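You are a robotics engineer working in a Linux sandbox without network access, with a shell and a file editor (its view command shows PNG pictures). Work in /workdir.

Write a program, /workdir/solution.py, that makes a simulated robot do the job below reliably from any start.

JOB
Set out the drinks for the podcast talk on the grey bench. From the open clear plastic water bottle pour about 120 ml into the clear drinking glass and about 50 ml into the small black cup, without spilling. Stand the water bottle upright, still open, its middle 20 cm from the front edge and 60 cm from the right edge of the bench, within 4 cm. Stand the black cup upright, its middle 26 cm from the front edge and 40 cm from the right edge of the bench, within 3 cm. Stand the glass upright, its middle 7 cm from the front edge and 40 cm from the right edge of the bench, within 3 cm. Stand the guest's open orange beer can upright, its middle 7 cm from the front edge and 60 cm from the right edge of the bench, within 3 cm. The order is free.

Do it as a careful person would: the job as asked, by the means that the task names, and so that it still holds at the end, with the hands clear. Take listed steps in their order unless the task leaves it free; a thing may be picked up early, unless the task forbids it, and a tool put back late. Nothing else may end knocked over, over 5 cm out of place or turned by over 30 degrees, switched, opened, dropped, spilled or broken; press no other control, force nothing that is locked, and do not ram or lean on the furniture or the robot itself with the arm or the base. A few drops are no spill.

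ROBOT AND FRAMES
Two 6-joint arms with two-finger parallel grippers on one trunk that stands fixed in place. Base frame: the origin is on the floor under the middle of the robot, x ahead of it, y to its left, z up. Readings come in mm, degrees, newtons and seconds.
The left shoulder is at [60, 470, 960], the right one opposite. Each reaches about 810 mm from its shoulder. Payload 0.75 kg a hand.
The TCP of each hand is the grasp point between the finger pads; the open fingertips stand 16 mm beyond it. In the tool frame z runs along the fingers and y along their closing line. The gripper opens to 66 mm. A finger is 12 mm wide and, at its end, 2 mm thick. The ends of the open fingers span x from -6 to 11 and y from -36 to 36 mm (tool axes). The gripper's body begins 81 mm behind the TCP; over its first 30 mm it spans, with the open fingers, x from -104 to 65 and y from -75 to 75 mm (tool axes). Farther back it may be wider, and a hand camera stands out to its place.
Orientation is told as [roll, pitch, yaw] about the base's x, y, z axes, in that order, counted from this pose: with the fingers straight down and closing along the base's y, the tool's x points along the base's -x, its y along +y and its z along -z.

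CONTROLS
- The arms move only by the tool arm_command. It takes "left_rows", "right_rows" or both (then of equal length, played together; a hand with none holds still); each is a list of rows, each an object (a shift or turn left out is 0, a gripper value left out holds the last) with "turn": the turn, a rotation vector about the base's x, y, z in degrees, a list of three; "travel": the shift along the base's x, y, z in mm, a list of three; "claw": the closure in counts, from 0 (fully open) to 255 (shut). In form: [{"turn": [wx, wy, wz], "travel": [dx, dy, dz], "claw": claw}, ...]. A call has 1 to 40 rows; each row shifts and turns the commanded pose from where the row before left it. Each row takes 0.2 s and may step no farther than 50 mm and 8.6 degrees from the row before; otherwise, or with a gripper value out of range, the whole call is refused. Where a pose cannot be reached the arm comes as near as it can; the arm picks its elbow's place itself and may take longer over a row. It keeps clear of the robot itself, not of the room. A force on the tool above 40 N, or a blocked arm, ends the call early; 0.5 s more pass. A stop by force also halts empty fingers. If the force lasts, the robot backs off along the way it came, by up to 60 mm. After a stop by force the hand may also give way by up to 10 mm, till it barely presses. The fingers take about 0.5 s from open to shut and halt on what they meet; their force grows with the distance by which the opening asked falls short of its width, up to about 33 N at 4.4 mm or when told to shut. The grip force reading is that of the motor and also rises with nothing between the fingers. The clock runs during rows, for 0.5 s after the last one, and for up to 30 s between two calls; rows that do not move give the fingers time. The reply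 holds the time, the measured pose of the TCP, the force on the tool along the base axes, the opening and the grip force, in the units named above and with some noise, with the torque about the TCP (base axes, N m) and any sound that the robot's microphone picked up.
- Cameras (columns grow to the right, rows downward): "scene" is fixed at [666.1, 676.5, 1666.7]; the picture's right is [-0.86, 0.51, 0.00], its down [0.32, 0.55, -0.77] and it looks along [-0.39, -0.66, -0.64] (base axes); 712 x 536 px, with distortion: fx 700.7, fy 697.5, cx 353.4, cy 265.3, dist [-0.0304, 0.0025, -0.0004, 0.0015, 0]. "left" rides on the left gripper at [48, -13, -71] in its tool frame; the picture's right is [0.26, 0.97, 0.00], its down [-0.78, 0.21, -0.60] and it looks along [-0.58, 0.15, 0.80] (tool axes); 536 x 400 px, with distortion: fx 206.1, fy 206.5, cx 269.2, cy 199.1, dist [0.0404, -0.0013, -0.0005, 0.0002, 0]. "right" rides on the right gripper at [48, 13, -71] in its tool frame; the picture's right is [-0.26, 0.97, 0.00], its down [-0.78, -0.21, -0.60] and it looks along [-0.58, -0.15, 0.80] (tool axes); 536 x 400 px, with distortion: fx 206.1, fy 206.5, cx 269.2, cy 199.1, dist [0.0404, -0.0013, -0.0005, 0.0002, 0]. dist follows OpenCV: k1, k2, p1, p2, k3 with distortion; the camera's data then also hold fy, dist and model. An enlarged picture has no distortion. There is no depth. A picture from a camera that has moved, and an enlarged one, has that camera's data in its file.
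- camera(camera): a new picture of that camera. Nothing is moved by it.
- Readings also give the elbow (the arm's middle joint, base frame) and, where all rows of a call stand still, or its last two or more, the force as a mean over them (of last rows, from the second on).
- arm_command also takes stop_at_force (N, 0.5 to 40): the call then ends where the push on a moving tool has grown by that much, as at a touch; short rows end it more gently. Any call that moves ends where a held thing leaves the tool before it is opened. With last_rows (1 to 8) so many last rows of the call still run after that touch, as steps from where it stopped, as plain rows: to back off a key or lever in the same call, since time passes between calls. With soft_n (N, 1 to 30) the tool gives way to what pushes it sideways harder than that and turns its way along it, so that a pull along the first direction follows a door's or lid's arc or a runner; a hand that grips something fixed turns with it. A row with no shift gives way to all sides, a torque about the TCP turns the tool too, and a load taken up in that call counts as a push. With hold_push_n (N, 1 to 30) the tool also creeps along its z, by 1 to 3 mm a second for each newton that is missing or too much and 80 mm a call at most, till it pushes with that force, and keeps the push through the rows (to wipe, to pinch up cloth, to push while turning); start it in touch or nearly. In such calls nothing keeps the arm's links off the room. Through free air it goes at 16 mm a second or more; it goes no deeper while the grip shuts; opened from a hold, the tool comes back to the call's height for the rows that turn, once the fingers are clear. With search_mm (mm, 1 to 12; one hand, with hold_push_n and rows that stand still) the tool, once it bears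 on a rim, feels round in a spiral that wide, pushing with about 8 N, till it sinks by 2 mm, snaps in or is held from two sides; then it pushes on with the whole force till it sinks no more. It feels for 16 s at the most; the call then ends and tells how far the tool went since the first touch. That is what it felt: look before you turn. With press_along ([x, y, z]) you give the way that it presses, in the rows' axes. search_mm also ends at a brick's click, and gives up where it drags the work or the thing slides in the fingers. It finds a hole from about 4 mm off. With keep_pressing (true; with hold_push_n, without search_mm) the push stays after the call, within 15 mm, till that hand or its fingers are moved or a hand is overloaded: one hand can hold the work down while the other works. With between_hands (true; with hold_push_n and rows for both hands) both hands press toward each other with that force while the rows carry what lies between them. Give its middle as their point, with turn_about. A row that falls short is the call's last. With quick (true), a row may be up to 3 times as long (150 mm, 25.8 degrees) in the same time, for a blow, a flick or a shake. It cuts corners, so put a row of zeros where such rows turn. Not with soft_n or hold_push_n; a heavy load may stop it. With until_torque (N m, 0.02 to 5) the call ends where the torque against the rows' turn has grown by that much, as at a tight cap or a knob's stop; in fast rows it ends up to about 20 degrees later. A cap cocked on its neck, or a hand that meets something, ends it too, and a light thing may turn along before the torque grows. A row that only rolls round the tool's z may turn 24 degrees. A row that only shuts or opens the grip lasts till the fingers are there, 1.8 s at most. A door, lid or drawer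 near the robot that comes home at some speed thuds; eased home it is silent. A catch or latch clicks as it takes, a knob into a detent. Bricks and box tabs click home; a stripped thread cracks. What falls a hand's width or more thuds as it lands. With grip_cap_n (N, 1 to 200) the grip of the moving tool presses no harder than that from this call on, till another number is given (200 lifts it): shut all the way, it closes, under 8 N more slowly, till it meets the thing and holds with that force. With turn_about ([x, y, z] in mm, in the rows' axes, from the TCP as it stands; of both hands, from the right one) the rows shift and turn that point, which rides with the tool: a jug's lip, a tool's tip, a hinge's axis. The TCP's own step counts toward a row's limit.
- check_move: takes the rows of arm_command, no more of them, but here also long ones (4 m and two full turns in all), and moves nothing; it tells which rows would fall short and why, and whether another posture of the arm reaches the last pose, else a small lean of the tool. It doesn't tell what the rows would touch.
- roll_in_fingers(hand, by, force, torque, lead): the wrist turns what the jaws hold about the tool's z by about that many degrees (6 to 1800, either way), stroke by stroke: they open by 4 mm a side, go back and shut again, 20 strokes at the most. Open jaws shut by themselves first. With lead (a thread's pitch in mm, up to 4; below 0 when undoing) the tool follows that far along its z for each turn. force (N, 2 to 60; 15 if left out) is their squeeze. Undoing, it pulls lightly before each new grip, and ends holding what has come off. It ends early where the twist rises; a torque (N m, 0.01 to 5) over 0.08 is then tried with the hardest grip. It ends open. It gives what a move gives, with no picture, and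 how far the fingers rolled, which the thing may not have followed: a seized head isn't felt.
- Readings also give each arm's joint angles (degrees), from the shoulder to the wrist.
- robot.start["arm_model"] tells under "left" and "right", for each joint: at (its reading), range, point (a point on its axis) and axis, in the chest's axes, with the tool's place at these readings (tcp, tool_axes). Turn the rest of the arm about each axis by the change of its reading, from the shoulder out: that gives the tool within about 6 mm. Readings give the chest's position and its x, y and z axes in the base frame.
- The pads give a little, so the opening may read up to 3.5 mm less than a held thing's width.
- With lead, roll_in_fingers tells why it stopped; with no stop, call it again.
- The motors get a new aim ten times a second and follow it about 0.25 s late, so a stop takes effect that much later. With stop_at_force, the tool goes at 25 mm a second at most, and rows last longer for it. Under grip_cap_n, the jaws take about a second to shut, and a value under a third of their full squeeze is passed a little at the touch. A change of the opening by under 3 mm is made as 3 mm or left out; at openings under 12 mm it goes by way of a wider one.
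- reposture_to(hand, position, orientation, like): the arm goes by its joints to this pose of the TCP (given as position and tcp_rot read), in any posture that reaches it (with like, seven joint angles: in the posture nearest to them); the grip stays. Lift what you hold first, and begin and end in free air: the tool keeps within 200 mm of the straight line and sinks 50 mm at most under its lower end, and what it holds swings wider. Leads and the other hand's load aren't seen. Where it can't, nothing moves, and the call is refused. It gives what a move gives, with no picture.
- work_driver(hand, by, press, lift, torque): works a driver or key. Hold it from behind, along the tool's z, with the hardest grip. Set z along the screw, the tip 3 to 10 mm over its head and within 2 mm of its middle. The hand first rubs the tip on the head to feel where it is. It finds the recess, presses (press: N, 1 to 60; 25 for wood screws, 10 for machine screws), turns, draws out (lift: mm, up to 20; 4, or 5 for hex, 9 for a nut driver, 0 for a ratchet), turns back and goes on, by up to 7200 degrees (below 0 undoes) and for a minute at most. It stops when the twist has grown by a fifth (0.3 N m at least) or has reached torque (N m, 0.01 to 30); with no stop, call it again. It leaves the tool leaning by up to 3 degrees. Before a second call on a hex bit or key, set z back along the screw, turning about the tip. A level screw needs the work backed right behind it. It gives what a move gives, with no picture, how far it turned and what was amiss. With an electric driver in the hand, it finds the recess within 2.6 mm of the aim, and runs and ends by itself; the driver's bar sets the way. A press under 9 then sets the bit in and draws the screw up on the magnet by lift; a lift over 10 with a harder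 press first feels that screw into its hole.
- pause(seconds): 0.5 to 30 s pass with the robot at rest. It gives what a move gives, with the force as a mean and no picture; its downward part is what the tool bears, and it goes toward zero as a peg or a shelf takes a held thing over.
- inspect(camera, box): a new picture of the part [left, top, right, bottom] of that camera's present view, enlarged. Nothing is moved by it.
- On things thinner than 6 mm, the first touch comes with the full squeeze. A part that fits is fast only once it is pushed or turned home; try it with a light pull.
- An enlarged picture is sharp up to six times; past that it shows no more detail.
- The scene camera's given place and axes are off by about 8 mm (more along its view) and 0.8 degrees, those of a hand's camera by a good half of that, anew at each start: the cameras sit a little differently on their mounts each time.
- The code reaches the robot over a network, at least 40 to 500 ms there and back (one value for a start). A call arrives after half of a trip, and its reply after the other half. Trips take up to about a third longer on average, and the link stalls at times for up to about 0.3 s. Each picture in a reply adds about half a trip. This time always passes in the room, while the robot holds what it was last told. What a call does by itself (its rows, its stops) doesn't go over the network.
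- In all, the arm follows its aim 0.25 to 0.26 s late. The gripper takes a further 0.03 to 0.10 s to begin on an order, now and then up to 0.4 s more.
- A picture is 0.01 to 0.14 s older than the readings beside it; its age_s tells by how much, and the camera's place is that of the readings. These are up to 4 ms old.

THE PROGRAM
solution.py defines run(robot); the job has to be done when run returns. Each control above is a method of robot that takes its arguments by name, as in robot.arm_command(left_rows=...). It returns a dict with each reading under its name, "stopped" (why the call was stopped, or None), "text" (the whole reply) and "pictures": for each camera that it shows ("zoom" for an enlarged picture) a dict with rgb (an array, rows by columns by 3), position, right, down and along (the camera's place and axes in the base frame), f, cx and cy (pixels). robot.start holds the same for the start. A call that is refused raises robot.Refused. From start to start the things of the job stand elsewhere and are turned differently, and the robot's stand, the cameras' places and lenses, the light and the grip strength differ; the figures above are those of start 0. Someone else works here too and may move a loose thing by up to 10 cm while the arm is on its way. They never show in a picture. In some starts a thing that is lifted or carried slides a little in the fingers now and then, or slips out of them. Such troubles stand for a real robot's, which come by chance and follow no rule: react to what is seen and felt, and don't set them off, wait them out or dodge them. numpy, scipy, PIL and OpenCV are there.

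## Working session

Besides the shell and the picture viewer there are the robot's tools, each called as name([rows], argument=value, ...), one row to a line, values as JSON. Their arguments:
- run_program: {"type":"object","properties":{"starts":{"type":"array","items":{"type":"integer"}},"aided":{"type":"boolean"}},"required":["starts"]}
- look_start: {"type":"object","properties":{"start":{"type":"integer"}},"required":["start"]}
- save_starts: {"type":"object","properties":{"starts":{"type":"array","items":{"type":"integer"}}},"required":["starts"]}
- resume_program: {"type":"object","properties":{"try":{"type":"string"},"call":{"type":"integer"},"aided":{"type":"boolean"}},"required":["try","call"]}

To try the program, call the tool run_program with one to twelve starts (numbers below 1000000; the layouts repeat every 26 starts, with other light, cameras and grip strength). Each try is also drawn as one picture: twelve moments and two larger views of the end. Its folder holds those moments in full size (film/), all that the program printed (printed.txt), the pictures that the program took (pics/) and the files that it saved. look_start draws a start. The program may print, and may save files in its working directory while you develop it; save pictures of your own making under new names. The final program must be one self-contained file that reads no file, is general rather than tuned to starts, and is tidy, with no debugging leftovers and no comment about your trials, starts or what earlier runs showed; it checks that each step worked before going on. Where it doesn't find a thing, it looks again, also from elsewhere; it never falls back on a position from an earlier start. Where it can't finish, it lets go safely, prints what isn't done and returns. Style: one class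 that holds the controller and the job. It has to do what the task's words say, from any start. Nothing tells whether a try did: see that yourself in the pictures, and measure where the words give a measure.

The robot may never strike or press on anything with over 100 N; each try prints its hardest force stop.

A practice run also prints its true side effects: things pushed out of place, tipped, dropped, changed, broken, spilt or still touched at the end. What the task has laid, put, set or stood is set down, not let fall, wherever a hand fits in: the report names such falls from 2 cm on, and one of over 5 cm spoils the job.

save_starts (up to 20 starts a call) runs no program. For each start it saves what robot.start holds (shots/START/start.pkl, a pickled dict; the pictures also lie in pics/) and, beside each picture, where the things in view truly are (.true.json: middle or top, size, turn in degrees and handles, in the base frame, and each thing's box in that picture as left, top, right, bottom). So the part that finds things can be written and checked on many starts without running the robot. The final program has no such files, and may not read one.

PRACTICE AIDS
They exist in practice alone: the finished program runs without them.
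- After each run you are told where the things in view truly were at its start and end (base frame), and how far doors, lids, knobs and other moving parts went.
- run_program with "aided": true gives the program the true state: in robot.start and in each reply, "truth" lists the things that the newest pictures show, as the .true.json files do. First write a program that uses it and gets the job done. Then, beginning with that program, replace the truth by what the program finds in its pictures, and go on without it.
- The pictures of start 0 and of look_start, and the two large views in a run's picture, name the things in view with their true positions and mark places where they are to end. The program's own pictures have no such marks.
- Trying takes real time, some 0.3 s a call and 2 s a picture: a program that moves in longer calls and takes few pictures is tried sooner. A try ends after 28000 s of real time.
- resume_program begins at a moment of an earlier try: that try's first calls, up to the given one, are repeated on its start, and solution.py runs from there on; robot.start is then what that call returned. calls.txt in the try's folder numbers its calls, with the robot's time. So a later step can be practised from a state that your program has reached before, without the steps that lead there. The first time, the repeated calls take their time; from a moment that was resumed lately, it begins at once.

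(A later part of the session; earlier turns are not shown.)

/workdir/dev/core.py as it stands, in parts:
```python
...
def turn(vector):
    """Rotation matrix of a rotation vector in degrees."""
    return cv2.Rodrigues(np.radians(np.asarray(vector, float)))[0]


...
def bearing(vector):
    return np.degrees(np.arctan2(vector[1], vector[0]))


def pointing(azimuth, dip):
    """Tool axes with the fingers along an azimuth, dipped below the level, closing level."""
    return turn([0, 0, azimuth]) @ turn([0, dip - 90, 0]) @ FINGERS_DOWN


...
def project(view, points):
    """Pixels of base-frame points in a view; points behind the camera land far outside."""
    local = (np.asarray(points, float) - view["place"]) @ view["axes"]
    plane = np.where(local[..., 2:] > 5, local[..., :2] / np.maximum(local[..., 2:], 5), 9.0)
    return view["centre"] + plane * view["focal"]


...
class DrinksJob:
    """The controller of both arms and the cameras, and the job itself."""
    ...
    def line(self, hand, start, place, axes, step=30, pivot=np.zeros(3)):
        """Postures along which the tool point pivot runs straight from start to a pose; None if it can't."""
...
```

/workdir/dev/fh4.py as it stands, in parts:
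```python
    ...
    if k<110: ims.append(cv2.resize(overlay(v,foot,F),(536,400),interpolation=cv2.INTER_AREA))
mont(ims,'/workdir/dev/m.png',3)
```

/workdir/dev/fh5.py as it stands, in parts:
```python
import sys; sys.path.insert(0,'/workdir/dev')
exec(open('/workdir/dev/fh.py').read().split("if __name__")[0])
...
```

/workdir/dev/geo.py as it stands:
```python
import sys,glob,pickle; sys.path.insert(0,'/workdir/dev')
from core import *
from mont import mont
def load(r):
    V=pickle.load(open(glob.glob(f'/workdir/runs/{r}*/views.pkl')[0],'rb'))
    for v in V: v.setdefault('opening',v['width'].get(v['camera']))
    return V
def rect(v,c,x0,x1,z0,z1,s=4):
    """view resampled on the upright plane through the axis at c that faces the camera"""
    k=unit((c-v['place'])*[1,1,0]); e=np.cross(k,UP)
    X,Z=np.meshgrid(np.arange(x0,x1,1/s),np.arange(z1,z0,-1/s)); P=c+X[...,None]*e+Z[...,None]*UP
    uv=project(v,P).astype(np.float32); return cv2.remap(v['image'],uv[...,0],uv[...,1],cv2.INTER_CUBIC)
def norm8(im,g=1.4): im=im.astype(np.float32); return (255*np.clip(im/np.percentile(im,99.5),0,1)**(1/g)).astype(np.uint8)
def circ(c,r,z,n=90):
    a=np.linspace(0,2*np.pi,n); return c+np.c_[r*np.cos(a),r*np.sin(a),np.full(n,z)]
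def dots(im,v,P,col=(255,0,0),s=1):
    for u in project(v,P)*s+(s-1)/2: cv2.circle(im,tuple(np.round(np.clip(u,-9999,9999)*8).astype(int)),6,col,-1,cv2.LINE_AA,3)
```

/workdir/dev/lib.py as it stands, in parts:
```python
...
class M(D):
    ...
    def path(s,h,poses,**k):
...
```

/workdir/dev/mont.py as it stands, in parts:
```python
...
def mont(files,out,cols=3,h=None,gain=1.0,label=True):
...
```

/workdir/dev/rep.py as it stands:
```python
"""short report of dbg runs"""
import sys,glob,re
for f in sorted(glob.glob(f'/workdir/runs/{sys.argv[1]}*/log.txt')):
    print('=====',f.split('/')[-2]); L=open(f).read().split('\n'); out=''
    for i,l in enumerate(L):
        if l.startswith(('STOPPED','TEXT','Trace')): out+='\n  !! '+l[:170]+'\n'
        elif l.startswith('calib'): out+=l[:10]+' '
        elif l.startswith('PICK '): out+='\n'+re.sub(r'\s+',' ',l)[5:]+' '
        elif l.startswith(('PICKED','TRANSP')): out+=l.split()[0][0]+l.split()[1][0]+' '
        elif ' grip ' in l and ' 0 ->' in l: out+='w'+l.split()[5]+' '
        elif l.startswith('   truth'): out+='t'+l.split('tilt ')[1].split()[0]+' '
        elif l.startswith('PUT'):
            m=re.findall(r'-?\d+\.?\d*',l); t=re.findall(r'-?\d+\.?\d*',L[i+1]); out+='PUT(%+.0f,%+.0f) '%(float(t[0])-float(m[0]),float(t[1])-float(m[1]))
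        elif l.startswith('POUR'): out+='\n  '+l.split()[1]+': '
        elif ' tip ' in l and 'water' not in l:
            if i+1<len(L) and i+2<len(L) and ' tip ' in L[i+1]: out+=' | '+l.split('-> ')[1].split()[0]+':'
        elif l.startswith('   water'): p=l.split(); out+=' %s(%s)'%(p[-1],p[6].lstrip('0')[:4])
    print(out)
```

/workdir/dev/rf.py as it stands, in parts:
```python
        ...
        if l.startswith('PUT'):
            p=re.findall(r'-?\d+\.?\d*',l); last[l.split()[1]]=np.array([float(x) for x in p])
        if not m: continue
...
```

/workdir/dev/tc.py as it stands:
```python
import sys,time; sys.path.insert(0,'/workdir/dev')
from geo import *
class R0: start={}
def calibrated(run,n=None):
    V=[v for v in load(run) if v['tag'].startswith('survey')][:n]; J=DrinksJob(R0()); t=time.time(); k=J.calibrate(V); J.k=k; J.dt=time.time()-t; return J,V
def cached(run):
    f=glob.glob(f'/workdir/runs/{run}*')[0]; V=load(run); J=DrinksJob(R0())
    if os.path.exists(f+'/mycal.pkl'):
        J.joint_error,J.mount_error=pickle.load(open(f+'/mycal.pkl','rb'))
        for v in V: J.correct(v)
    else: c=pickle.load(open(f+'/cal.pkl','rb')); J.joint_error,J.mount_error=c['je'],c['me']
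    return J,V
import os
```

run_program(starts=[1001,1008,1015,1022], aided=true)

```text
start 1001: the program ran to its end; ended at 560 s after 287 calls; force stops 0; side effects: none; picture: runs/044_start1001/film.png
truly, at the start (base frame, mm): water bottle middle [526.0, -60.0, 1021.0], turned 154.0 degrees; glass middle [388.0, -163.0, 961.0], turned 0.0 degrees; mixing cup middle [287.0, -74.0, 940.0], turned 2.0 degrees; work bench top [610.0, 250.0, 915.0], turned -90.0 degrees; open beer can middle [326.0, 245.0, 972.0], turned -90.0 degrees; green spray bottle trigger middle [628.0, 474.0, 1105.0], turned to -0.0 degrees (shut 0.0, open 20.0); green spray bottle middle [597.0, 463.0, 1032.0], turned -160.0 degrees; foam windscreen middle [600.0, 745.0, 1126.0], turned -90.0 degrees; hair dryer middle [617.0, 268.0, 942.0], turned -90.0 degrees; cutting comb middle [615.0, 600.0, 917.0], turned 0.0 degrees; face towel middle [471.0, -476.0, 918.0], its own corners [[316.0, -317.0, 918.0], [313.0, -620.0, 921.0], [617.0, -628.0, 918.0], [619.0, -326.0, 918.0]], 100% lying open; desk microphone middle [600.0, 745.0, 1022.0], turned -90.0 degrees; neck brush middle [700.0, 525.0, 980.0], turned -90.0 degrees; hair dryer switch middle [612.0, 228.0, 968.0], slid to 0.0 (shut 0.0, open 12.0)
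truly, at the end (base frame, mm): water bottle middle [439.0, -50.0, 1021.0], turned 160.0 degrees; glass middle [316.0, -252.0, 961.0], turned 37.0 degrees; mixing cup middle [499.0, -252.0, 940.0], turned -2.0 degrees; work bench top [610.0, 250.0, 915.0], turned -90.0 degrees; open beer can middle [313.0, -53.0, 972.0], turned -114.0 degrees; lid middle [500.0, 80.0, 921.0], turned -90.0 degrees; face towel middle [471.0, -476.0, 918.0], its own corners [[316.0, -317.0, 918.0], [313.0, -620.0, 921.0], [617.0, -628.0, 918.0], [619.0, -326.0, 918.0]], 100% lying open; hair dryer middle [617.0, 268.0, 942.0], turned -90.0 degrees
truly, parts that move: green spray bottle trigger turns from 0 (shut) to 20 (open) degrees: -0 at the start, -0 to -0 on the way, -0 at the end; hair dryer switch slides from 0 (shut) to 12 (open) mm: 0 at the start, 0 to 0 on the way, 0 at the end; towel warmer door turns from 0 (shut) to 88 (open) degrees: -0 at the start, -0 to -0 on the way, -0 at the end; towel warmer power key slides from 0 (shut) to 2 (open) mm: -0 at the start, -0 to -0 on the way, -0 at the end; UV steriliser power key slides from 0 (shut) to 2 (open) mm: -0 at the start, -0 to -0 on the way, -0 at the end; UV steriliser door turns from 0 (shut) to 88 (open) degrees: -0 at the start, -0 to -0 on the way, -0 at the end; stock cabinet top drawer slides from 0 (shut) to 430 (open) mm: 0 at the start, 0 to 0 on the way, 0 at the end
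Done: 118 ml in the glass, 47 ml in the cup.
{'cup': array([-1., -4.]), 'glass': array([ 7., -1.]), 'bottle': array([-0., -1.]), 'can': array([ 3., -4.])}

start 1008: the program ran to its end; ended at 422 s after 290 calls; force stops 0; side effects: none; picture: runs/044_start1008/film.png
truly, at the start (base frame, mm): water bottle middle [468.0, -19.0, 1021.0], turned -144.0 degrees; glass middle [528.0, -240.0, 961.0], turned 117.0 degrees; mixing cup middle [309.0, -185.0, 940.0], turned -68.0 degrees; work bench top [610.0, 250.0, 915.0], turned -90.0 degrees; open beer can middle [279.0, 115.0, 972.0], turned 96.0 degrees; green spray bottle trigger middle [628.0, 474.0, 1105.0], turned to -0.0 degrees (shut 0.0, open 20.0); green spray bottle middle [598.0, 463.0, 1032.0], turned -160.0 degrees; foam windscreen middle [600.0, 745.0, 1126.0], turned -90.0 degrees; hair dryer middle [617.0, 268.0, 942.0], turned -90.0 degrees; cutting comb middle [615.0, 600.0, 917.0], turned 0.0 degrees; desk microphone middle [600.0, 745.0, 1022.0], turned -90.0 degrees; neck brush middle [700.0, 525.0, 980.0], turned -90.0 degrees; face towel middle [471.0, -476.0, 918.0], its own corners [[316.0, -317.0, 918.0], [313.0, -620.0, 921.0], [617.0, -628.0, 918.0], [619.0, -326.0, 918.0]], 100% lying open; hair dryer switch middle [612.0, 227.0, 968.0], slid to 0.0 (shut 0.0, open 12.0)
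truly, at the end (base frame, mm): water bottle middle [439.0, -52.0, 1021.0], turned -144.0 degrees; glass middle [317.0, -255.0, 961.0], turned 141.0 degrees; mixing cup middle [500.0, -250.0, 940.0], turned -85.0 degrees; work bench top [610.0, 250.0, 915.0], turned -90.0 degrees; open beer can middle [311.0, -55.0, 972.0], turned 90.0 degrees; lid middle [500.0, 80.0, 921.0], turned -90.0 degrees; face towel middle [471.0, -476.0, 918.0], its own corners [[316.0, -317.0, 918.0], [313.0, -620.0, 921.0], [617.0, -628.0, 918.0], [619.0, -326.0, 918.0]], 100% lying open
truly, parts that move: green spray bottle trigger turns from 0 (shut) to 20 (open) degrees: -0 at the start, -0 to -0 on the way, -0 at the end; hair dryer switch slides from 0 (shut) to 12 (open) mm: 0 at the start, 0 to 0 on the way, 0 at the end; towel warmer door turns from 0 (shut) to 88 (open) degrees: -0 at the start, -0 to -0 on the way, -0 at the end; towel warmer power key slides from 0 (shut) to 2 (open) mm: -0 at the start, -0 to -0 on the way, -0 at the end; UV steriliser power key slides from 0 (shut) to 2 (open) mm: -0 at the start, -0 to -0 on the way, -0 at the end; UV steriliser door turns from 0 (shut) to 88 (open) degrees: -0 at the start, -0 to -0 on the way, -0 at the end; stock cabinet top drawer slides from 0 (shut) to 430 (open) mm: 0 at the start, 0 to 0 on the way, 0 at the end
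Done: 120 ml in the glass, 48 ml in the cup.
{'glass': array([6., 0.]), 'cup': array([1., 1.]), 'bottle': array([-0.,  1.]), 'can': array([ 1., -1.])}

start 1015: the program ran to its end; ended at 480 s after 311 calls; force stops 0; side effects: none; picture: runs/044_start1015/film.png
truly, at the start (base frame, mm): water bottle middle [544.0, -47.0, 1021.0], turned -150.0 degrees; glass middle [606.0, -264.0, 961.0], turned -96.0 degrees; mixing cup middle [331.0, -169.0, 940.0], turned 69.0 degrees; open beer can middle [459.0, 155.0, 972.0], turned -23.0 degrees; green spray bottle trigger middle [678.0, 424.0, 1105.0], turned to -0.0 degrees (shut 0.0, open 20.0); green spray bottle middle [647.0, 413.0, 1032.0], turned -160.0 degrees; foam windscreen middle [650.0, 695.0, 1126.0], turned -90.0 degrees; desk microphone middle [650.0, 695.0, 1022.0], turned -90.0 degrees; cutting comb middle [665.0, 550.0, 917.0], turned 0.0 degrees
truly, at the end (base frame, mm): water bottle middle [489.0, -97.0, 1021.0], turned -151.0 degrees; glass middle [366.0, -299.0, 961.0], turned -82.0 degrees; mixing cup middle [551.0, -302.0, 940.0], turned 38.0 degrees; open beer can middle [361.0, -105.0, 972.0], turned -47.0 degrees; face towel middle [521.0, -526.0, 918.0], its own corners [[366.0, -367.0, 918.0], [363.0, -670.0, 921.0], [667.0, -678.0, 918.0], [669.0, -376.0, 918.0]], 100% lying open
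truly, parts that move: green spray bottle trigger turns from 0 (shut) to 20 (open) degrees: -0 at the start, -0 to -0 on the way, -0 at the end; towel warmer door turns from 0 (shut) to 88 (open) degrees: -0 at the start, -0 to -0 on the way, -0 at the end; UV steriliser door turns from 0 (shut) to 88 (open) degrees: -0 at the start, -0 to -0 on the way, -0 at the end; UV steriliser power key slides from 0 (shut) to 2 (open) mm: -0 at the start, -0 to -0 on the way, -0 at the end; hair dryer switch slides from 0 (shut) to 12 (open) mm: 0 at the start, 0 to 0 on the way, 0 at the end; stock cabinet top drawer slides from 0 (shut) to 430 (open) mm: 0 at the start, 0 to 0 on the way, 0 at the end; towel warmer power key slides from 0 (shut) to 2 (open) mm: -0 at the start, -0 to -0 on the way, -0 at the end
Done: 126 ml in the glass, 48 ml in the cup.
{'glass': array([9., 2.]), 'cup': array([ 2., -4.]), 'bottle': array([1., 3.]), 'can': array([ 3., -5.])}

start 1022: the program ran to its end; ended at 618 s after 426 calls; force stops 1, the hardest at 40 N; side effects: none; picture: runs/044_start1022/film.png
truly, at the start (base frame, mm): water bottle middle [601.0, -53.0, 1021.0], turned -42.0 degrees; glass middle [439.0, -184.0, 961.0], turned -141.0 degrees; mixing cup middle [315.0, -85.0, 940.0], turned 91.0 degrees; open beer can middle [380.0, 178.0, 972.0], turned 49.0 degrees; green spray bottle trigger middle [678.0, 524.0, 1105.0], turned to -0.0 degrees (shut 0.0, open 20.0); green spray bottle middle [647.0, 513.0, 1032.0], turned -160.0 degrees; hair dryer middle [667.0, 318.0, 942.0], turned -90.0 degrees; face towel middle [521.0, -426.0, 918.0], its own corners [[366.0, -267.0, 918.0], [363.0, -570.0, 921.0], [667.0, -578.0, 918.0], [669.0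, -276.0, 918.0]], 100% lying open
truly, at the end (base frame, mm): water bottle middle [484.0, -3.0, 1021.0], turned -85.0 degrees; glass middle [365.0, -200.0, 961.0], turned -144.0 degrees; mixing cup middle [555.0, -194.0, 940.0], turned 100.0 degrees; open beer can middle [361.0, -1.0, 972.0], turned 34.0 degrees; lid middle [550.0, 130.0, 921.0], turned -90.0 degrees; face towel middle [521.0, -426.0, 918.0], its own corners [[366.0, -267.0, 918.0], [363.0, -570.0, 921.0], [667.0, -578.0, 918.0], [669.0, -276.0, 918.0]], 100% lying open
truly, parts that move: green spray bottle trigger turns from 0 (shut) to 20 (open) degrees: -0 at the start, -0 to -0 on the way, -0 at the end; towel warmer door turns from 0 (shut) to 88 (open) degrees: -0 at the start, -0 to -0 on the way, -0 at the end; stock cabinet top drawer slides from 0 (shut) to 430 (open) mm: 0 at the start, 0 to 0 on the way, 0 at the end; UV steriliser power key slides from 0 (shut) to 2 (open) mm: -0 at the start, -0 to -0 on the way, -0 at the end; UV steriliser door turns from 0 (shut) to 88 (open) degrees: -0 at the start, -0 to -0 on the way, -0 at the end; towel warmer power key slides from 0 (shut) to 2 (open) mm: -0 at the start, -0 to -0 on the way, -0 at the end; hair dryer switch slides from 0 (shut) to 12 (open) mm: 0 at the start, 0 to 0 on the way, 0 at the end; stock cabinet second drawer slides from 0 (shut) to 430 (open) mm: 0 at the start, 0 to 0 on the way, 0 at the end
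Done: 122 ml in the glass, 59 ml in the cup.
{'cup': array([4., 1.]), 'glass': array([ 5., -4.]), 'bottle': array([-3., -7.]), 'can': array([ 3., -5.])}
```

```bash
cd /workdir; python3 dev/rep.py 044 2>&1 | cut -c1-300; n=$(grep -n STOPPED runs/044_start1022/log.txt | head -1 | cut -d: -f1); sed -n "$((n-6)),$((n+12))p" runs/044_start1022/log.txt | cut -c1-220
```

```text
===== 044_start1001
calib 1108 
cup [ 0. -30.4 42. ] dip 60.0 az 49.75 w5.3 PT t4 TT t4 PUT(-5,-0) t0 
glass [ 0. -37.4 84. ] dip 60.0 az 36.11 w5.6 PT t4 TT t4 PUT(+4,-2) t0 
bottle [ 3. 0. 90.] dip 10.0 az 25.97 w59.4 PT t1 TT t1 
  glass:  125(.003) | 66.8: 37(.004) | 75.3: 279(.003) | 78.8: 22(.004) | 81.4: 34(.003) | 83.7: 28(.035) 28(.033) | 84.6: 50(.048) 49(.054) | 86.3: 80(.051) 79(.051) | 87.4: 102(.065) 102(.067) | 87.2: 106(.066) 107(.068) | 87.7: 118(.066) 118(.066)TT t1 
  cup:  2(.556) | 87.9: 17(.910) 17(.947) | 88.8: 39(.961) 39(.921) | 88.6: 41(.951) 40(.920) | 88.9: 46(.950) 47(.971)TT t1 PUT(-4,+1) t0 
can [ 0. 0. 85.] dip 45.0 az -39.62 w63.4 PT t0 TT t0 PUT(-1,-2) t0 
===== 044_start1008
calib 1118 
cup [ 0. -30.4 42. ] dip 60.0 az 48.67 w5.2 PT t2 TT t2 PUT(-1,-3) t0 
glass [ 0. -37.4 84. ] dip 60.0 az 26.0 w5.5 PT t3 TT t4 PUT(+4,-4) t0 
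cup [ 0. 30.4 42. ] dip 60.0 az 55.17 w5.2 PT t4 TT t4 PUT(-3,+1) t0 
bottle [ 3. 0. 90.] dip 10.0 az 32.61 w57.8 PT t1 TT t2 
  glass:  0(.004) | 66.6: 36(.004) | 75.1: 1(.005) | 78.7: 1(.005) | 81.6: 20(.041) 20(.033) | 83.5: 50(.042) 49(.040) | 84.9: 77(.043) 78(.044) | 86.2: 102(.048) 101(.053) | 86.7: 120(.073) 120(.071)TT t2 
  cup:  1(.406) | 86.6: 17(1.04) 17(1.05) | 87.6: 44(1.10) 44(1.08) | 87.2: 49(1.02) 48(1.04)TT t1 PUT(-4,-1) t0 
can [ 0. 0. 85.] dip 45.0 az -57.58 w63.0 PT t0 TT t0 PUT(-3,-2) t0 
===== 044_start1015
calib 1115 
glass [ 0. -37.4 84. ] dip 60.0 az 20.56 w5.5 PT t3 TT t6 PUT(+7,+1) t0 
cup [ 0. 30.4 42. ] dip 60.0 az 47.77 w4.8 PT t6 TT t5 PUT(+1,+1) t0 
bottle [ 3. 0. 90.] dip 10.0 az 26.02 w57.7 PT t1 TT t1 
  glass:  217(.002) | 66.7: 43(.003) | 74.9: 41(.004) | 79.3: 43(.003) | 81.8: 43(.004) | 84.3: 26(.025) 26(.029) | 85.6: 49(.048) 49(.042) | 87.3: 82(.054) 82(.057) | 87.9: 104(.060) 104(.057) | 88.1: 112(.060) 112(.059) | 88.0: 114(.062) 114(.060) | 88.3: 126(.075) 125(.071)TT t1 
  cup:  3(.504) | 88.3: 3(1.22) 3(1.26) | 89.5: 13(.919) 13(.968) | 91.3: 37(.965) 37(.920) | 91.0: 44(.991) 44(.990) | 91.0: 44(.992) 44(1.00) | 91.4: 49(1.00) 48(1.01)TT t1 PUT(+0,+3) t0 
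can [ 0. 0. 85.] dip 45.0 az -37.99 w62.5 PT t1 TT t1 PUT(+1,-4) t0 
===== 044_start1022
calib 1317 
cup [ 0. -30.4 42. ] dip 60.0 az 56.1 w5.0 PT t2 TT t3 PUT(+4,+5) t0 
glass [ 0. -37.4 84. ] dip 60.0 az 36.68 PF t0 
glass [ 0. -37.4 84. ] dip 60.0 az 43.51 w5.0 PT t4 
  !! STOPPED 101 stopped in row 7 (right hand): the held thing left the tool; the commanded pose is now the measured one

  !! TEXT 101 stopped in row 7 (right hand): the held thing left the tool; the commanded pose is now the measured one
TF t0 PUT(+46,+28) t0 
glass [ 0. -37.4 84. ] dip 60.0 az 40.71 w5.1 PT t5 TT t4 PUT(+5,+1) t0 
bottle [ 3. 0. 90.] dip 3.0 az 52.22 w58.1 PT t1 TT t1 PUT(+2,+5) t0 
bottle [ 3. 0. 90.] dip 10.0 az 32.07 w57.9 PT t1 TT t1 
  glass:  41(.005) | 66.9: 25(.006) | 75.0: 42(.004) | 79.3: 38(.003) | 82.0: 8(.041) 7(.043) | 83.9: 42(.040) 40(.034) | 85.0: 64(.057) 64(.057) | 86.4: 86(.064) 85(.063) | 87.3: 122(.069) 122(.071)TT t4 
  cup:  3(.351) | 86.1: 14(.919) 17(.944) 17(.948) | 87.2: 16(.986) 16(1.03)TT t0 
  !! STOPPED 303 stopped in row 1 (right hand): the force on the tool passed its limit at 40 N (the readings are from after the stop); the commanded pose is now the measured o
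PUT(-1,+4) t0 
bottle [ 3. 0. 90.] dip 10.0 az 32.42 w59.0 PT t1 TT t2 
  cup:  18(.973) | 86.8: 19(1.02) 19(1.05) | 88.1: 28(1.01) 27(1.02) | 88.7: 40(.977) 40(1.02) | 88.5: 40(1.00) 40(1.04) | 89.0: 59(.963) 59(.980)TT t1 PUT(-6,-1) t0 
can [ 0. 0. 85.] dip 45.0 az -42.46 w64.3 PT t1 TT t1 PUT(+1,+2) t0 
WATCH 11 glass v 41 [ 0.7  0.7 -0.4] err [-1.6 -6.5 -0.4]
#98 t130.0 move r 1 [ 477.4 -124.4  999. ] miss [1.  0.1 1.5] [ 0.  -0.1 -0.1] q [39. 18. 83.  3. 49. -6.] w 29.9 F7
#99 grip r 0 -> 5.0 21.9 [ 478.  -123.4  999.9]
#100 t133.4 move r 1 [ 477.4 -124.4 1032.5] miss [ 0.4 -0.8 -2.9] [-0.4  0.2  0. ] q [39. 17. 78.  3. 55. -6.] w 4.8 F13
PICKED True
   truth glass [454.0, -95.0, 988.0] tilt 4 yaw -144.0 [938.0, 1037.0]
STOPPED 101 stopped in row 7 (right hand): the held thing left the tool; the commanded pose is now the measured one
TEXT 101 stopped in row 7 (right hand): the held thing left the tool; the commanded pose is now the measured one
#102 t136.7 repost r [ 36.  -7. 105.   5.  48.  -9.] miss [ 0.   1.4  0.5  0.1  0.3 -0. ]
TRANSPORTED False [ 360. -201.  915.]
   truth glass [423.0, -153.0, 961.0] tilt 0 yaw -149.0 [915.0, 1007.0]
#103 grip r 30 -> 30.1 0.1 [ 400.8 -209.4 1040.3]
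#104 t139.9 move r 1 [ 400.8 -209.4 1072.3] miss [-1.5 -1.6  0.7] [ 0.   0.  -0.1] q [ 36.  -7. 101.   5.  55.  -8.] w 30.1 F10
#105 t141.3 move r 1 [ 371.9 -236.1 1119.2] miss [ 0.3 -1.4  0.1] [-0.1 -0.   0.1] q [ 34. -14.  99.   5.  63.  -9.] w 30.1 F9
#106 t143.0 move r 1 [ 327.7 -276.9 1222.1] miss [-1.1  1.1  0.5] [ 0.2 -0.2  0. ] q [ 33. -20.  84.   5.  84.  -9.] w 65.9 F11
PUT glass [ 376.7 -180.9  915. ]
   truth glass [423.0, -153.0, 961.0] tilt 0 yaw -149.0 [915.0, 1007.0]
#107 t143.8 repost l [-53. -22.  85.   0.  85.   0.] miss [ 0.1  0.4  0.2 -0.1  0.3  0.1]
#108 t144.8 repost r [ 46. -22.  85.   0.  85.   0.] miss [-0.3  1.5 -0.   0.1 -0.1 -0.1]
```

```bash
cd /workdir && n=$(grep -n STOPPED runs/044_start1022/log.txt | tail -1 | cut -d: -f1); sed -n "$((n-50)),$((n+10))p" runs/044_start1022/log.txt | cut -c1-200; echo; grep -n " fit \| tip \|water" runs/044_start1022/log.txt | cut -c1-200 | tail -30
```

```text
   watch 25 glass v 94 [-3.3  7.8  3.1] err [-3.6  3.3  3.1]
   water v 94 h 37.50 step 0.063 second 0.016 ml 85
   fit v 96 off [ 3.   1.4 87.3] lean [ 0.   1.3 -0. ] mid err [-2.2 -3.4 -2.2] tilt 82.2 82
#250 t339.9 tip glass 87.5 -> 87.3 True lip [  1.7   0.  112.2] poured 85 R 185 brink 218 w 56.8
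#252 t343.9 tip glass 83.9 -> 84.1 True lip [  2.1  -0.1 112.7] poured 85 R 257 brink 218 w 56.8
   watch 25 glass v 97 [-3.6  8.4  3.3] err [-3.9  3.9  3.3]
   water v 97 h 48.00 step 0.069 second 0.016 ml 122
   watch 25 glass v 98 [-3.6  8.3  3.3] err [-3.9  3.9  3.3]
   water v 98 h 48.00 step 0.071 second 0.015 ml 122
#257 t357.6 tip glass 0.0 -> -0.3 True lip [-115.4    0.8  246.2] poured 122 R 0 brink 209 w 56.3
#258 t359.8 repost l [-53. -22.  85.   0.  85.   0.] miss [-0.   1.2  0.9 -0.2 -0.2  0.4]
   fit v 99 off [ 8.3  1.3 85.8] lean [ 0.   6.7 -0. ] mid err [-1.1 -6.  -0.8] tilt 5.5 1
#261 t364.7 move r 1 [ 558.9 -320.6 1032.8] miss [-0.5  1.6  0.2] [ 0.3 -0.1  0.2] q [ 16.   4. 120. -11. -17.   9.] w 56.3 F16
TRANSPORTED True [ 551.4 -324.5  915. ]
   truth bottle [551.0, -317.0, 1055.0] tilt 4 yaw -80.0 [946.0, 1163.0]
POUR cup stance [18.7 70. ] swing -10 vantage [ -48.1   34.8   55.3  -18.2   37.3 -102.4]
#262 t367.2 repost l [ -48.   35.   55.  -18.   37. -102.] miss [-0.   0.3  1.2 -0.2  0.3  0.8]
#263 t368.2 tip cup 0.0 -> 0.7 True lip [-113.4   -0.1  244.3] poured 0 R 484 brink 209 w 56.3
   watch 25 cup v 100 [-4.3  4.4  2.4] err [-5.  -1.4  2.4]
#265 t377.0 tip cup 82.2 -> 82.6 True lip [ 2.9  0.8 74.6] poured 0 R 293 brink 209 w 56.3
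   watch 25 cup v 101 [-4.1  5.6  3.1] err [-5.5 -0.6  3.1]
   water v 101 h 4.25 step 0.351 second 0.006 ml 3
   fit v 103 off [ 7.6  1.8 72.5] lean [ 0.   9.2 -0. ] mid err [-0.5 10.8 -1.1] tilt 81.7 84
#269 t380.4 tip cup 86.5 -> 86.1 True lip [ 1.5  0.1 72.9] poured 0 R 214 brink 239 w 56.3
#271 t384.3 tip cup 82.6 -> 83.1 True lip [ 3.1  0.2 73.6] poured 0 R 281 brink 239 w 56.3
   watch 25 cup v 104 [-3.8  5.2  2.9] err [-5.2 -1.1  2.9]
   water v 104 h 9.00 step 0.919 second 0.344 ml 14
   watch 25 cup v 105 [-2.5  3.3 -0.5] err [-3.9 -2.9 -0.5]
   water v 105 h 10.50 step 0.944 second 0.296 ml 17
   watch 25 cup v 106 [-2.7  3.6 -0.4] err [-4.1 -2.7 -0.4]
   water v 106 h 10.50 step 0.948 second 0.298 ml 17
   fit v 108 off [ 9.6  2.  86.6] lean [ 0.   4.3 -0. ] mid err [-1.4 -2.  -3.2] tilt 84.9 85
#280 t394.4 tip cup 87.0 -> 87.2 True lip [ 2.5  0.9 72.8] poured 17 R 188 brink 227 w 56.3
#282 t398.3 tip cup 83.6 -> 83.2 True lip [ 2.2  0.4 75.4] poured 17 R 279 brink 227 w 56.3
   watch 25 cup v 109 [-3.9  4.9  2.4] err [-5.3 -1.3  2.4]
   water v 109 h 9.75 step 0.986 second 0.351 ml 16
   watch 25 cup v 110 [-3.8  4.6  2. ] err [-5.2 -1.6  2. ]
   water v 110 h 9.75 step 1.033 second 0.351 ml 16
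   fit v 112 off [10.1  1.9 62.1] lean [ 0.   0.5 -0. ] mid err [ 2.1 23.  -0.5] tilt 84.7 83
#289 t413.2 tip cup 0.0 -> -0.5 True lip [-114.8    2.   248.6] poured 16 R 0 brink 192 w 56.3
#290 t415.3 repost l [-53. -22.  85.   0.  85.   0.] miss [-0.   1.4 -0.2  0.  -0.  -0.5]
   search can v114 n2 r8 [382.4 173.6] 0.74 err [ 2.4 -4.4]
   search cup v114 n2 r8 [ 554.4 -199.8] 1.12 err [-0.6 -5.8]
   search glass v114 n2 r8 [ 364.8 -205.7] 0.58 err [-0.2 -5.7]
   fit v 115 off [11.9  1.4 40.1] lean [ 0.  -3.6 -0. ] mid err [ 4.1 -3.3 47.3] tilt 4.5 2
#300 t428.3 move r 6 [499.3   6.6 987.1] miss [-0.6  1.3 12.3] [ 0.8 -1.1  0.2] q [ 54.  32.  92.  39. -35. -32.] w 56.2 F16
TRANSPORTED True [490.  -1. 915.]
   truth bottle [491.0, 6.0, 1021.0] tilt 0 yaw -66.0 [915.0, 1128.0]
#301 t430.7 move r 1 [499.4   8.5 967.1] miss [-0.7 -0.5 31.4] [ 2. -3.  0.] q [ 54.  33.  92.  36. -38. -29.] w 56.2 F25
#302 t434.5 move r 1 [499.4   8.5 952.1] miss [-0.2 -0.3 44.6] [ 3.  -4.1 -0.2] q [ 54.  34.  92.  34. -40. -27.] w 56.0 F27
STOPPED 303 stopped in row 1 (right hand): the force on the tool passed its limit at 40 N (the readings are from after the stop); the commanded pose is now the measured one
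#304 t436.2 repost r [ 53.  35.  93.  36. -38. -27.] miss [-0.   0.5 -0.3 -0.5 -0.4  0.8]
#304 grip r 66 -> 65.8 0.0 [501.6   4.6 969.6]
#305 t439.3 move r 1 [ 501.6    4.6 1041.6] miss [ -0.4  -1.6 -14.4] [-1.   2.2 -0.1] q [ 53.  28.  90.  47. -30. -39.] w 65.8 F10
#306 t441.3 move r 1 [ 417.2  -48.5 1032.6] miss [ -2.1  -0.8 -11.2] [-1.6  1.7  0.4] q [ 59.  15. 115.  43. -40. -32.] w 65.8 F18
#307 t442.9 move r 1 [ 341.2  -96.2 1074.8] miss [-1.6 -1.1 -3.9] [-0.1  1.2  0.1] q [ 67.  -3. 128.  56. -44. -41.] w 65.8 F16
PUT bottle [490.1   0.8 915. ]
   truth bottle [489.0, 5.0, 1021.0] tilt 0 yaw -61.0 [915.0, 1128.0]
#308 t443.7 repost l [-53. -22.  85.   0.  85.   0.] miss [-0.   1.1  0.2  0.2  0.1 -0.1]
#309 t447.0 repost r [ 46. -22.  85.   0.  85.   0.] miss [ 0.5  1.4  0.9 -0.2 -0.3  0.1]
   search can v118 n3 r8 [382.4 173.2] 0.75 err [ 2.4 -4.8]

349:#333 t480.4 tip cup 0.0 -> -0.5 True lip [-115.8    0.3  247.2] poured 16 R 0 brink 192 w 59.0
351:#335 t489.4 tip cup 83.0 -> 83.4 True lip [ 1.3  2.  69.6] poured 16 R 274 brink 192 w 59.0
353:   water v 126 h 10.75 step 0.973 second 0.296 ml 18
354:   fit v 128 off [-1.5  1.2 83.8] lean [0.  2.8 0. ] mid err [-1.3 -1.3 -3.5] tilt 82.1 83
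355:#339 t493.1 tip cup 87.2 -> 86.8 True lip [ 3.1  0.3 75.4] poured 16 R 197 brink 222 w 59.0
356:#341 t497.0 tip cup 83.3 -> 83.4 True lip [ 3.5 -0.2 75. ] poured 16 R 274 brink 222 w 59.0
358:   water v 129 h 11.00 step 1.027 second 0.273 ml 19
360:   water v 130 h 11.25 step 1.053 second 0.271 ml 19
361:   fit v 132 off [-1.5  0.8 84.6] lean [-0.   1.5  0. ] mid err [-0.8 -2.3 -4.1] tilt 84.0 84
362:#348 t504.8 tip cup 88.1 -> 88.1 True lip [ 2.1  0.  73.8] poured 19 R 168 brink 200 w 59.0
363:#350 t508.7 tip cup 84.5 -> 84.7 True lip [ 2.6  0.1 75.2] poured 19 R 244 brink 200 w 59.0
365:   water v 133 h 14.75 step 1.014 second 0.229 ml 28
367:   water v 134 h 14.50 step 1.023 second 0.258 ml 27
368:   fit v 136 off [-1.5  1.2 84.4] lean [-0.   1.9  0. ] mid err [-0.3 -2.2 -3.2] tilt 84.7 85
369:#357 t517.0 tip cup 88.7 -> 88.7 True lip [ 2.4  0.9 74.3] poured 27 R 154 brink 178 w 59.0
370:#359 t520.9 tip cup 85.1 -> 85.0 True lip [ 2.3 -0.2 74.6] poured 27 R 237 brink 178 w 59.0
372:   water v 137 h 20.00 step 0.977 second 0.214 ml 40
374:   water v 138 h 20.00 step 1.029 second 0.197 ml 40
375:   fit v 140 off [-1.4  1.  84.1] lean [-0.   1.6  0. ] mid err [-0.9 -2.1 -3.1] tilt 85.3 85
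376:#366 t528.7 tip cup 88.6 -> 88.5 True lip [ 1.2 -0.1 75. ] poured 40 R 161 brink 167 w 59.0
377:#368 t532.6 tip cup 84.9 -> 85.0 True lip [ 2.3  0.4 73.8] poured 40 R 238 brink 167 w 59.0
379:   water v 141 h 19.75 step 1.008 second 0.214 ml 40
381:   water v 142 h 20.00 step 1.041 second 0.192 ml 40
382:   fit v 144 off [-1.5  1.2 84.2] lean [-0.   2.8  0. ] mid err [-1.4 -1.9 -3.3] tilt 84.6 85
383:#375 t541.1 tip cup 88.9 -> 89.0 True lip [ 2.1  0.4 74.4] poured 40 R 149 brink 162 w 58.2
384:#377 t545.0 tip cup 85.5 -> 85.4 True lip [ 1.8  0.4 74.1] poured 40 R 229 brink 162 w 58.2
386:   water v 145 h 27.75 step 0.963 second 0.156 ml 59
388:   water v 146 h 27.50 step 0.980 second 0.173 ml 59
389:#382 t558.8 tip cup 0.0 -> -0.3 True lip [-115.9   -0.   248.9] poured 59 R 0 brink 163 w 58.1
391:   fit v 147 off [ 1.5  0.8 71.9] lean [-0.   1.6  0. ] mid err [ 2.5 -3.9 11.4] tilt 1.5 1
```

```bash
cd /workdir && cat dev/fh5.py | head -40; cat > dev/fv.py <<'E'
"""right-camera fit views, with the true bottle's circles (assuming it lies as the logged fit has it, shifted to the true middle)"""
import sys,re; sys.path.insert(0,'/workdir/dev')
from tc import *
V=load(sys.argv[1]); ims=[]
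for k in map(int,sys.argv[2:]):
    v=V[k]; im=norm8(v['image'],1.5)[...,::-1].copy(); cv2.putText(im,f"{k} {v['camera']}",(4,14),0,.5,(0,255,255),1); ims.append(im)
mont(ims,'/workdir/dev/m.png',3)
E
python3 dev/fv.py 044_start1022 99 102 107 111 115 147
```

```text
import sys; sys.path.insert(0,'/workdir/dev')
exec(open('/workdir/dev/fh.py').read().split("if __name__")[0])
for f in sorted(glob.glob('/workdir/runs/%s*/views.pkl'%sys.argv[1])):
    V=pickle.load(open(f,'rb'))
    c=pickle.load(open(f.replace('views','cal'),'rb')); J=DrinksJob(R0()); J.joint_error,J.mount_error=c['je'],c['me']
    W=[v for i,v in enumerate(V) if v['tag']==sys.argv[2] and (v['camera']=='right' or v['tag']=='fit0')]; print(f)
    for v in W[::int(sys.argv[3])]:
      out=''
      for dz,lean in ((0,0),(-32,0),(-32,8),(-20,-8),(15,10)):
        J.hold={'hand':v['camera'],'offset':np.array([3,0,90.+dz]),'axes':turn([0,lean,0])@pointing(0,10)}
        J.pose=lambda h:v['tool'][h]; J.photograph=lambda c:v; J.fit_hold(); h=J.hold
        out+=' | %5.1f %5.1f %4.1f'%(h['offset'][0],h['offset'][2],turn_vector(h['axes']@pointing(0,10).T)[1])
      print(out)
```

View /workdir/dev/m.png

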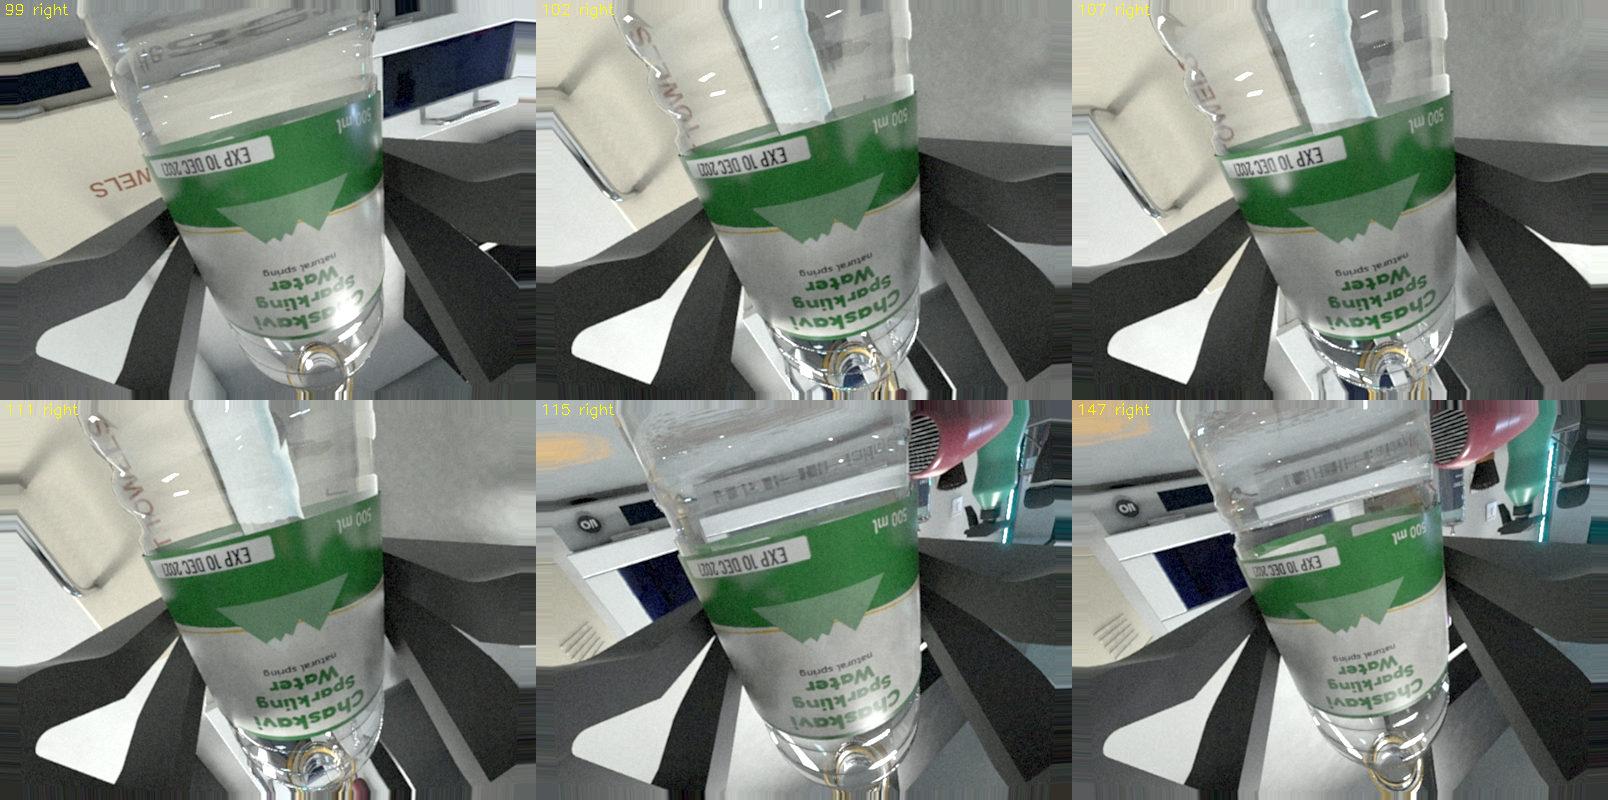

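```bash
cd /workdir && cat > dev/fx.py <<'E'
"""collects the right-camera fit views of all dbg runs with the logged hold before and after each fit"""
import sys,re; sys.path.insert(0,'/workdir/dev')
from tc import *
out=[]
for f in sorted(glob.glob('/workdir/runs/0[34][0-9]*/views.pkl')):
    run=f.split('/')[-2]
    if int(run[:3]) not in (37,41,42,43,44) and int(run[:3])<45: continue
    V=load(run); c=pickle.load(open(f.replace('views','cal'),'rb')); prev=None
    for l in open(f.replace('views.pkl','log.txt')):
        if l.startswith('PICK bottle'): dip=float(l.split('dip ')[1].split()[0]); prev=(np.array([3,0,90.]),np.array([0,dip-10,0.])); first=True
        if not l.startswith('   fit'): continue
        k=int(l.split()[2]); nums=lambda s:np.array([float(x) for x in re.findall(r'-?\d+\.?\d*',s)])
        off=nums(l.split('off ')[1].split(']')[0]); lean=nums(l.split('lean ')[1].split(']')[0]); err=nums(l.split('err ')[1].split(']')[0]) if 'err [' in l else None
        two=V[k]['camera']=='left' and V[k]['tag']=='fit'
        out.append(dict(run=run,k=k,own=V[k-two],wit=V[k] if two else None,prev=prev,fit=(off,lean),err=err,je=c['je'],me=c['me'],first=first)); prev=(off,lean); first=False
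for o in out:
    for v in (o['own'],o['wit']):
        if v: v['truth']={'water bottle':v['truth'].get('water bottle')}
pickle.dump(out,open('/tmp/fits.pkl','wb')); print(len(out))
E
python3 dev/fx.py; cat > dev/fu.py <<'E'
import sys; sys.path.insert(0,'/workdir/dev')
from tc import *
D=pickle.load(open('/tmp/fits.pkl','rb')); ims=[]
for o in [o for o in D if o['first']][:24]:
    v=o['own']; tcp,tool=v['tool'][v['camera']]; off,lean=o['fit']; F=tool@(turn(lean)@pointing(0,10)).T; foot=tcp-F@off
    b=bearing((v['place']-foot)@F); A,Z=np.meshgrid(np.radians(b+np.arange(-60,60,.5)),np.arange(130,40,-.3))
    P=foot+np.stack([32.2*np.cos(A),32.2*np.sin(A),Z],-1)@F.T; uv=project(v,P).astype(np.float32)
    im=norm8(cv2.remap(v['image'],uv,None,cv2.INTER_LINEAR),1.3)[...,::-1].copy()
    for z in range(50,130,10): y=int((130-z)/.3); cv2.line(im,(0,y),(10,y),(0,0,255),1); cv2.putText(im,str(z),(12,y+3),0,.3,(0,0,255),1)
    cv2.putText(im,o['run'][9:]+' %.0f'%v['truth']['water bottle']['yaw'] if v['truth']['water bottle'] else '',(60,12),0,.45,(0,255,255),1); ims.append(im)
mont(ims,'/workdir/dev/m.png',8)
E
python3 dev/fu.py
```

```text
334
```

View /workdir/dev/m.png

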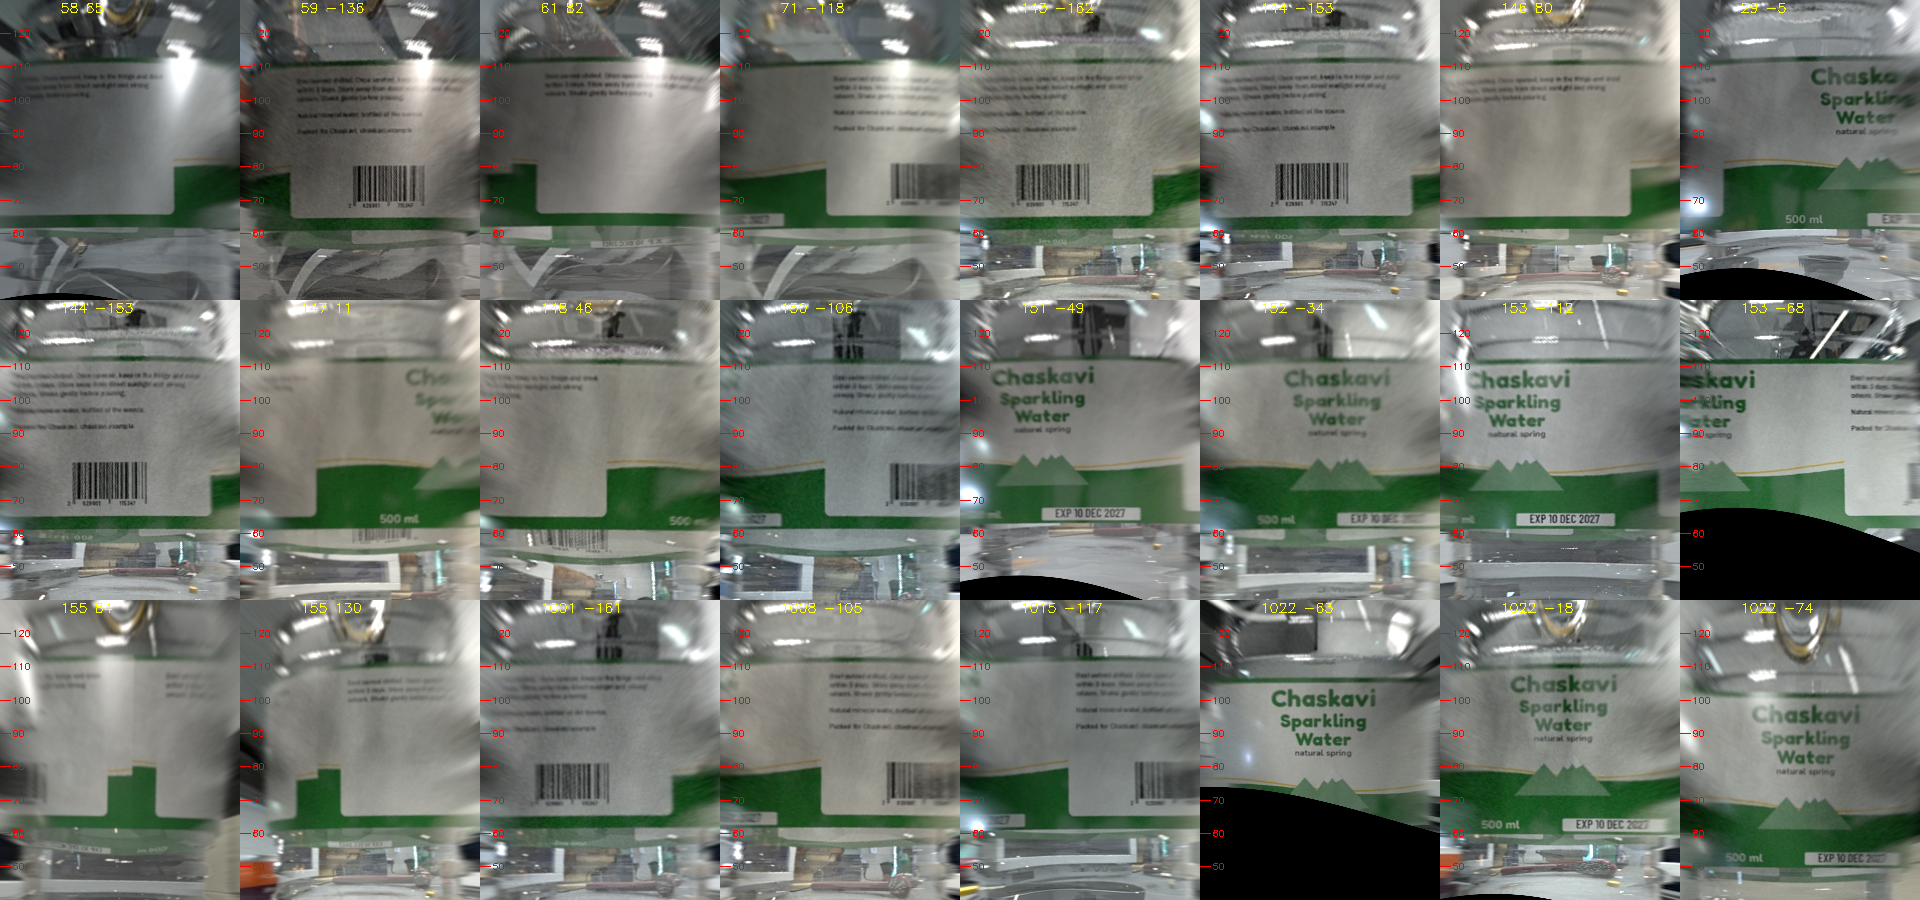

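```bash
cd /workdir && cat > dev/ft.py <<'E'
"""offline test of fit_hold on the saved own-camera views"""
import sys; sys.path.insert(0,'/workdir/dev')
from tc import *
import core
D=pickle.load(open('/tmp/fits.pkl','rb'))
def frame(o,lean): v=o['own']; return v['tool'][v['camera']][1]@(turn(lean)@pointing(0,10)).T
for run in {o['run'] for o in D}:
    R=[o for o in D if o['run']==run and o['err'] is not None]
    if not R: continue
    bias=np.median([o['err'] for o in R],0)
    for o in R: o['dz']=(o['err']-bias)@frame(o,o['fit'][1])[:,2]
def job(o,off,lean,wit=False):
    J=DrinksJob(R0()); J.joint_error,J.mount_error=o['je'],o['me']; v=o['own']
    J.hold={'hand':v['camera'],'offset':np.array(off,float),'axes':turn(lean)@pointing(0,10)}
    J.pose=lambda h:v['tool'][h]; J.photograph=lambda c:v; J.enlarge=lambda *a:o['wit']; return J
def clean(o):
    for v in (o['own'],o['wit']):
        for k in [k for k in (v or {}) if not isinstance(k,str) or k=='colours']: del v[k]
if __name__=='__main__':
    for o in D:
        if abs(o.get('dz',0))>4.5: print(o['run'],o['k'],o['own']['tag'],o['fit'],'dz %.1f'%o['dz'])
    print(sum('dz' in o for o in D))
E
python3 dev/ft.py
```

```text
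042_start150 92 fit0 (array([-3.6,  1.5, 83. ]), array([-0. ,  1.5,  0. ])) dz 5.6
043_start151 46 fit (array([-6.9, -0.3, 96.7]), array([ 0., -3., -0.])) dz 6.5
043_start151 49 fit (array([-6.2,  0.3, 98.1]), array([ 0. , -2.7, -0. ])) dz 5.2
043_start151 52 fit (array([-2.6,  1.2, 91.7]), array([ 0. , -5.3, -0. ])) dz 12.0
043_start151 58 fit (array([-0.8,  1.8, 92.7]), array([ 0., -7., -0.])) dz 11.0
043_start151 84 fit0 (array([-3.5,  2.2, 90.1]), array([0. , 2.8, 0. ])) dz 15.0
044_start1015 52 fit (array([-0.1,  0.9, 78.2]), array([-0. ,  0.4,  0. ])) dz 6.1
044_start1015 55 fit (array([-0.7,  0.6, 77.9]), array([-0. ,  0.6,  0. ])) dz 5.7
044_start1015 62 fit (array([-2.5,  1. , 74.2]), array([-0. ,  1.1,  0. ])) dz 10.3
044_start1022 58 fit0 (array([ -1.1,   0.4, 119.4]), array([ 0. , -9.1,  0. ])) dz 5.2
044_start1022 71 fit (array([ 2.9,  1.4, 76.1]), array([ 0. , -2.4, -0. ])) dz 10.7
044_start1022 77 fit (array([ 3.2,  2.1, 74.7]), array([ 0., -2., -0.])) dz 12.4
044_start1022 103 fit (array([ 7.6,  1.8, 72.5]), array([ 0. ,  9.2, -0. ])) dz 13.0
044_start1022 112 fit (array([10.1,  1.9, 62.1]), array([ 0. ,  0.5, -0. ])) dz 25.4
044_start1022 115 fit0 (array([11.9,  1.4, 40.1]), array([ 0. , -3.6, -0. ])) dz 48.7
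044_start1022 124 fit0 (array([-1.1,  0.9, 72.9]), array([ 0. , -0.9, -0. ])) dz 10.7
044_start1022 147 fit0 (array([ 1.5,  0.8, 71.9]), array([-0. ,  1.6,  0. ])) dz 12.7
334
```

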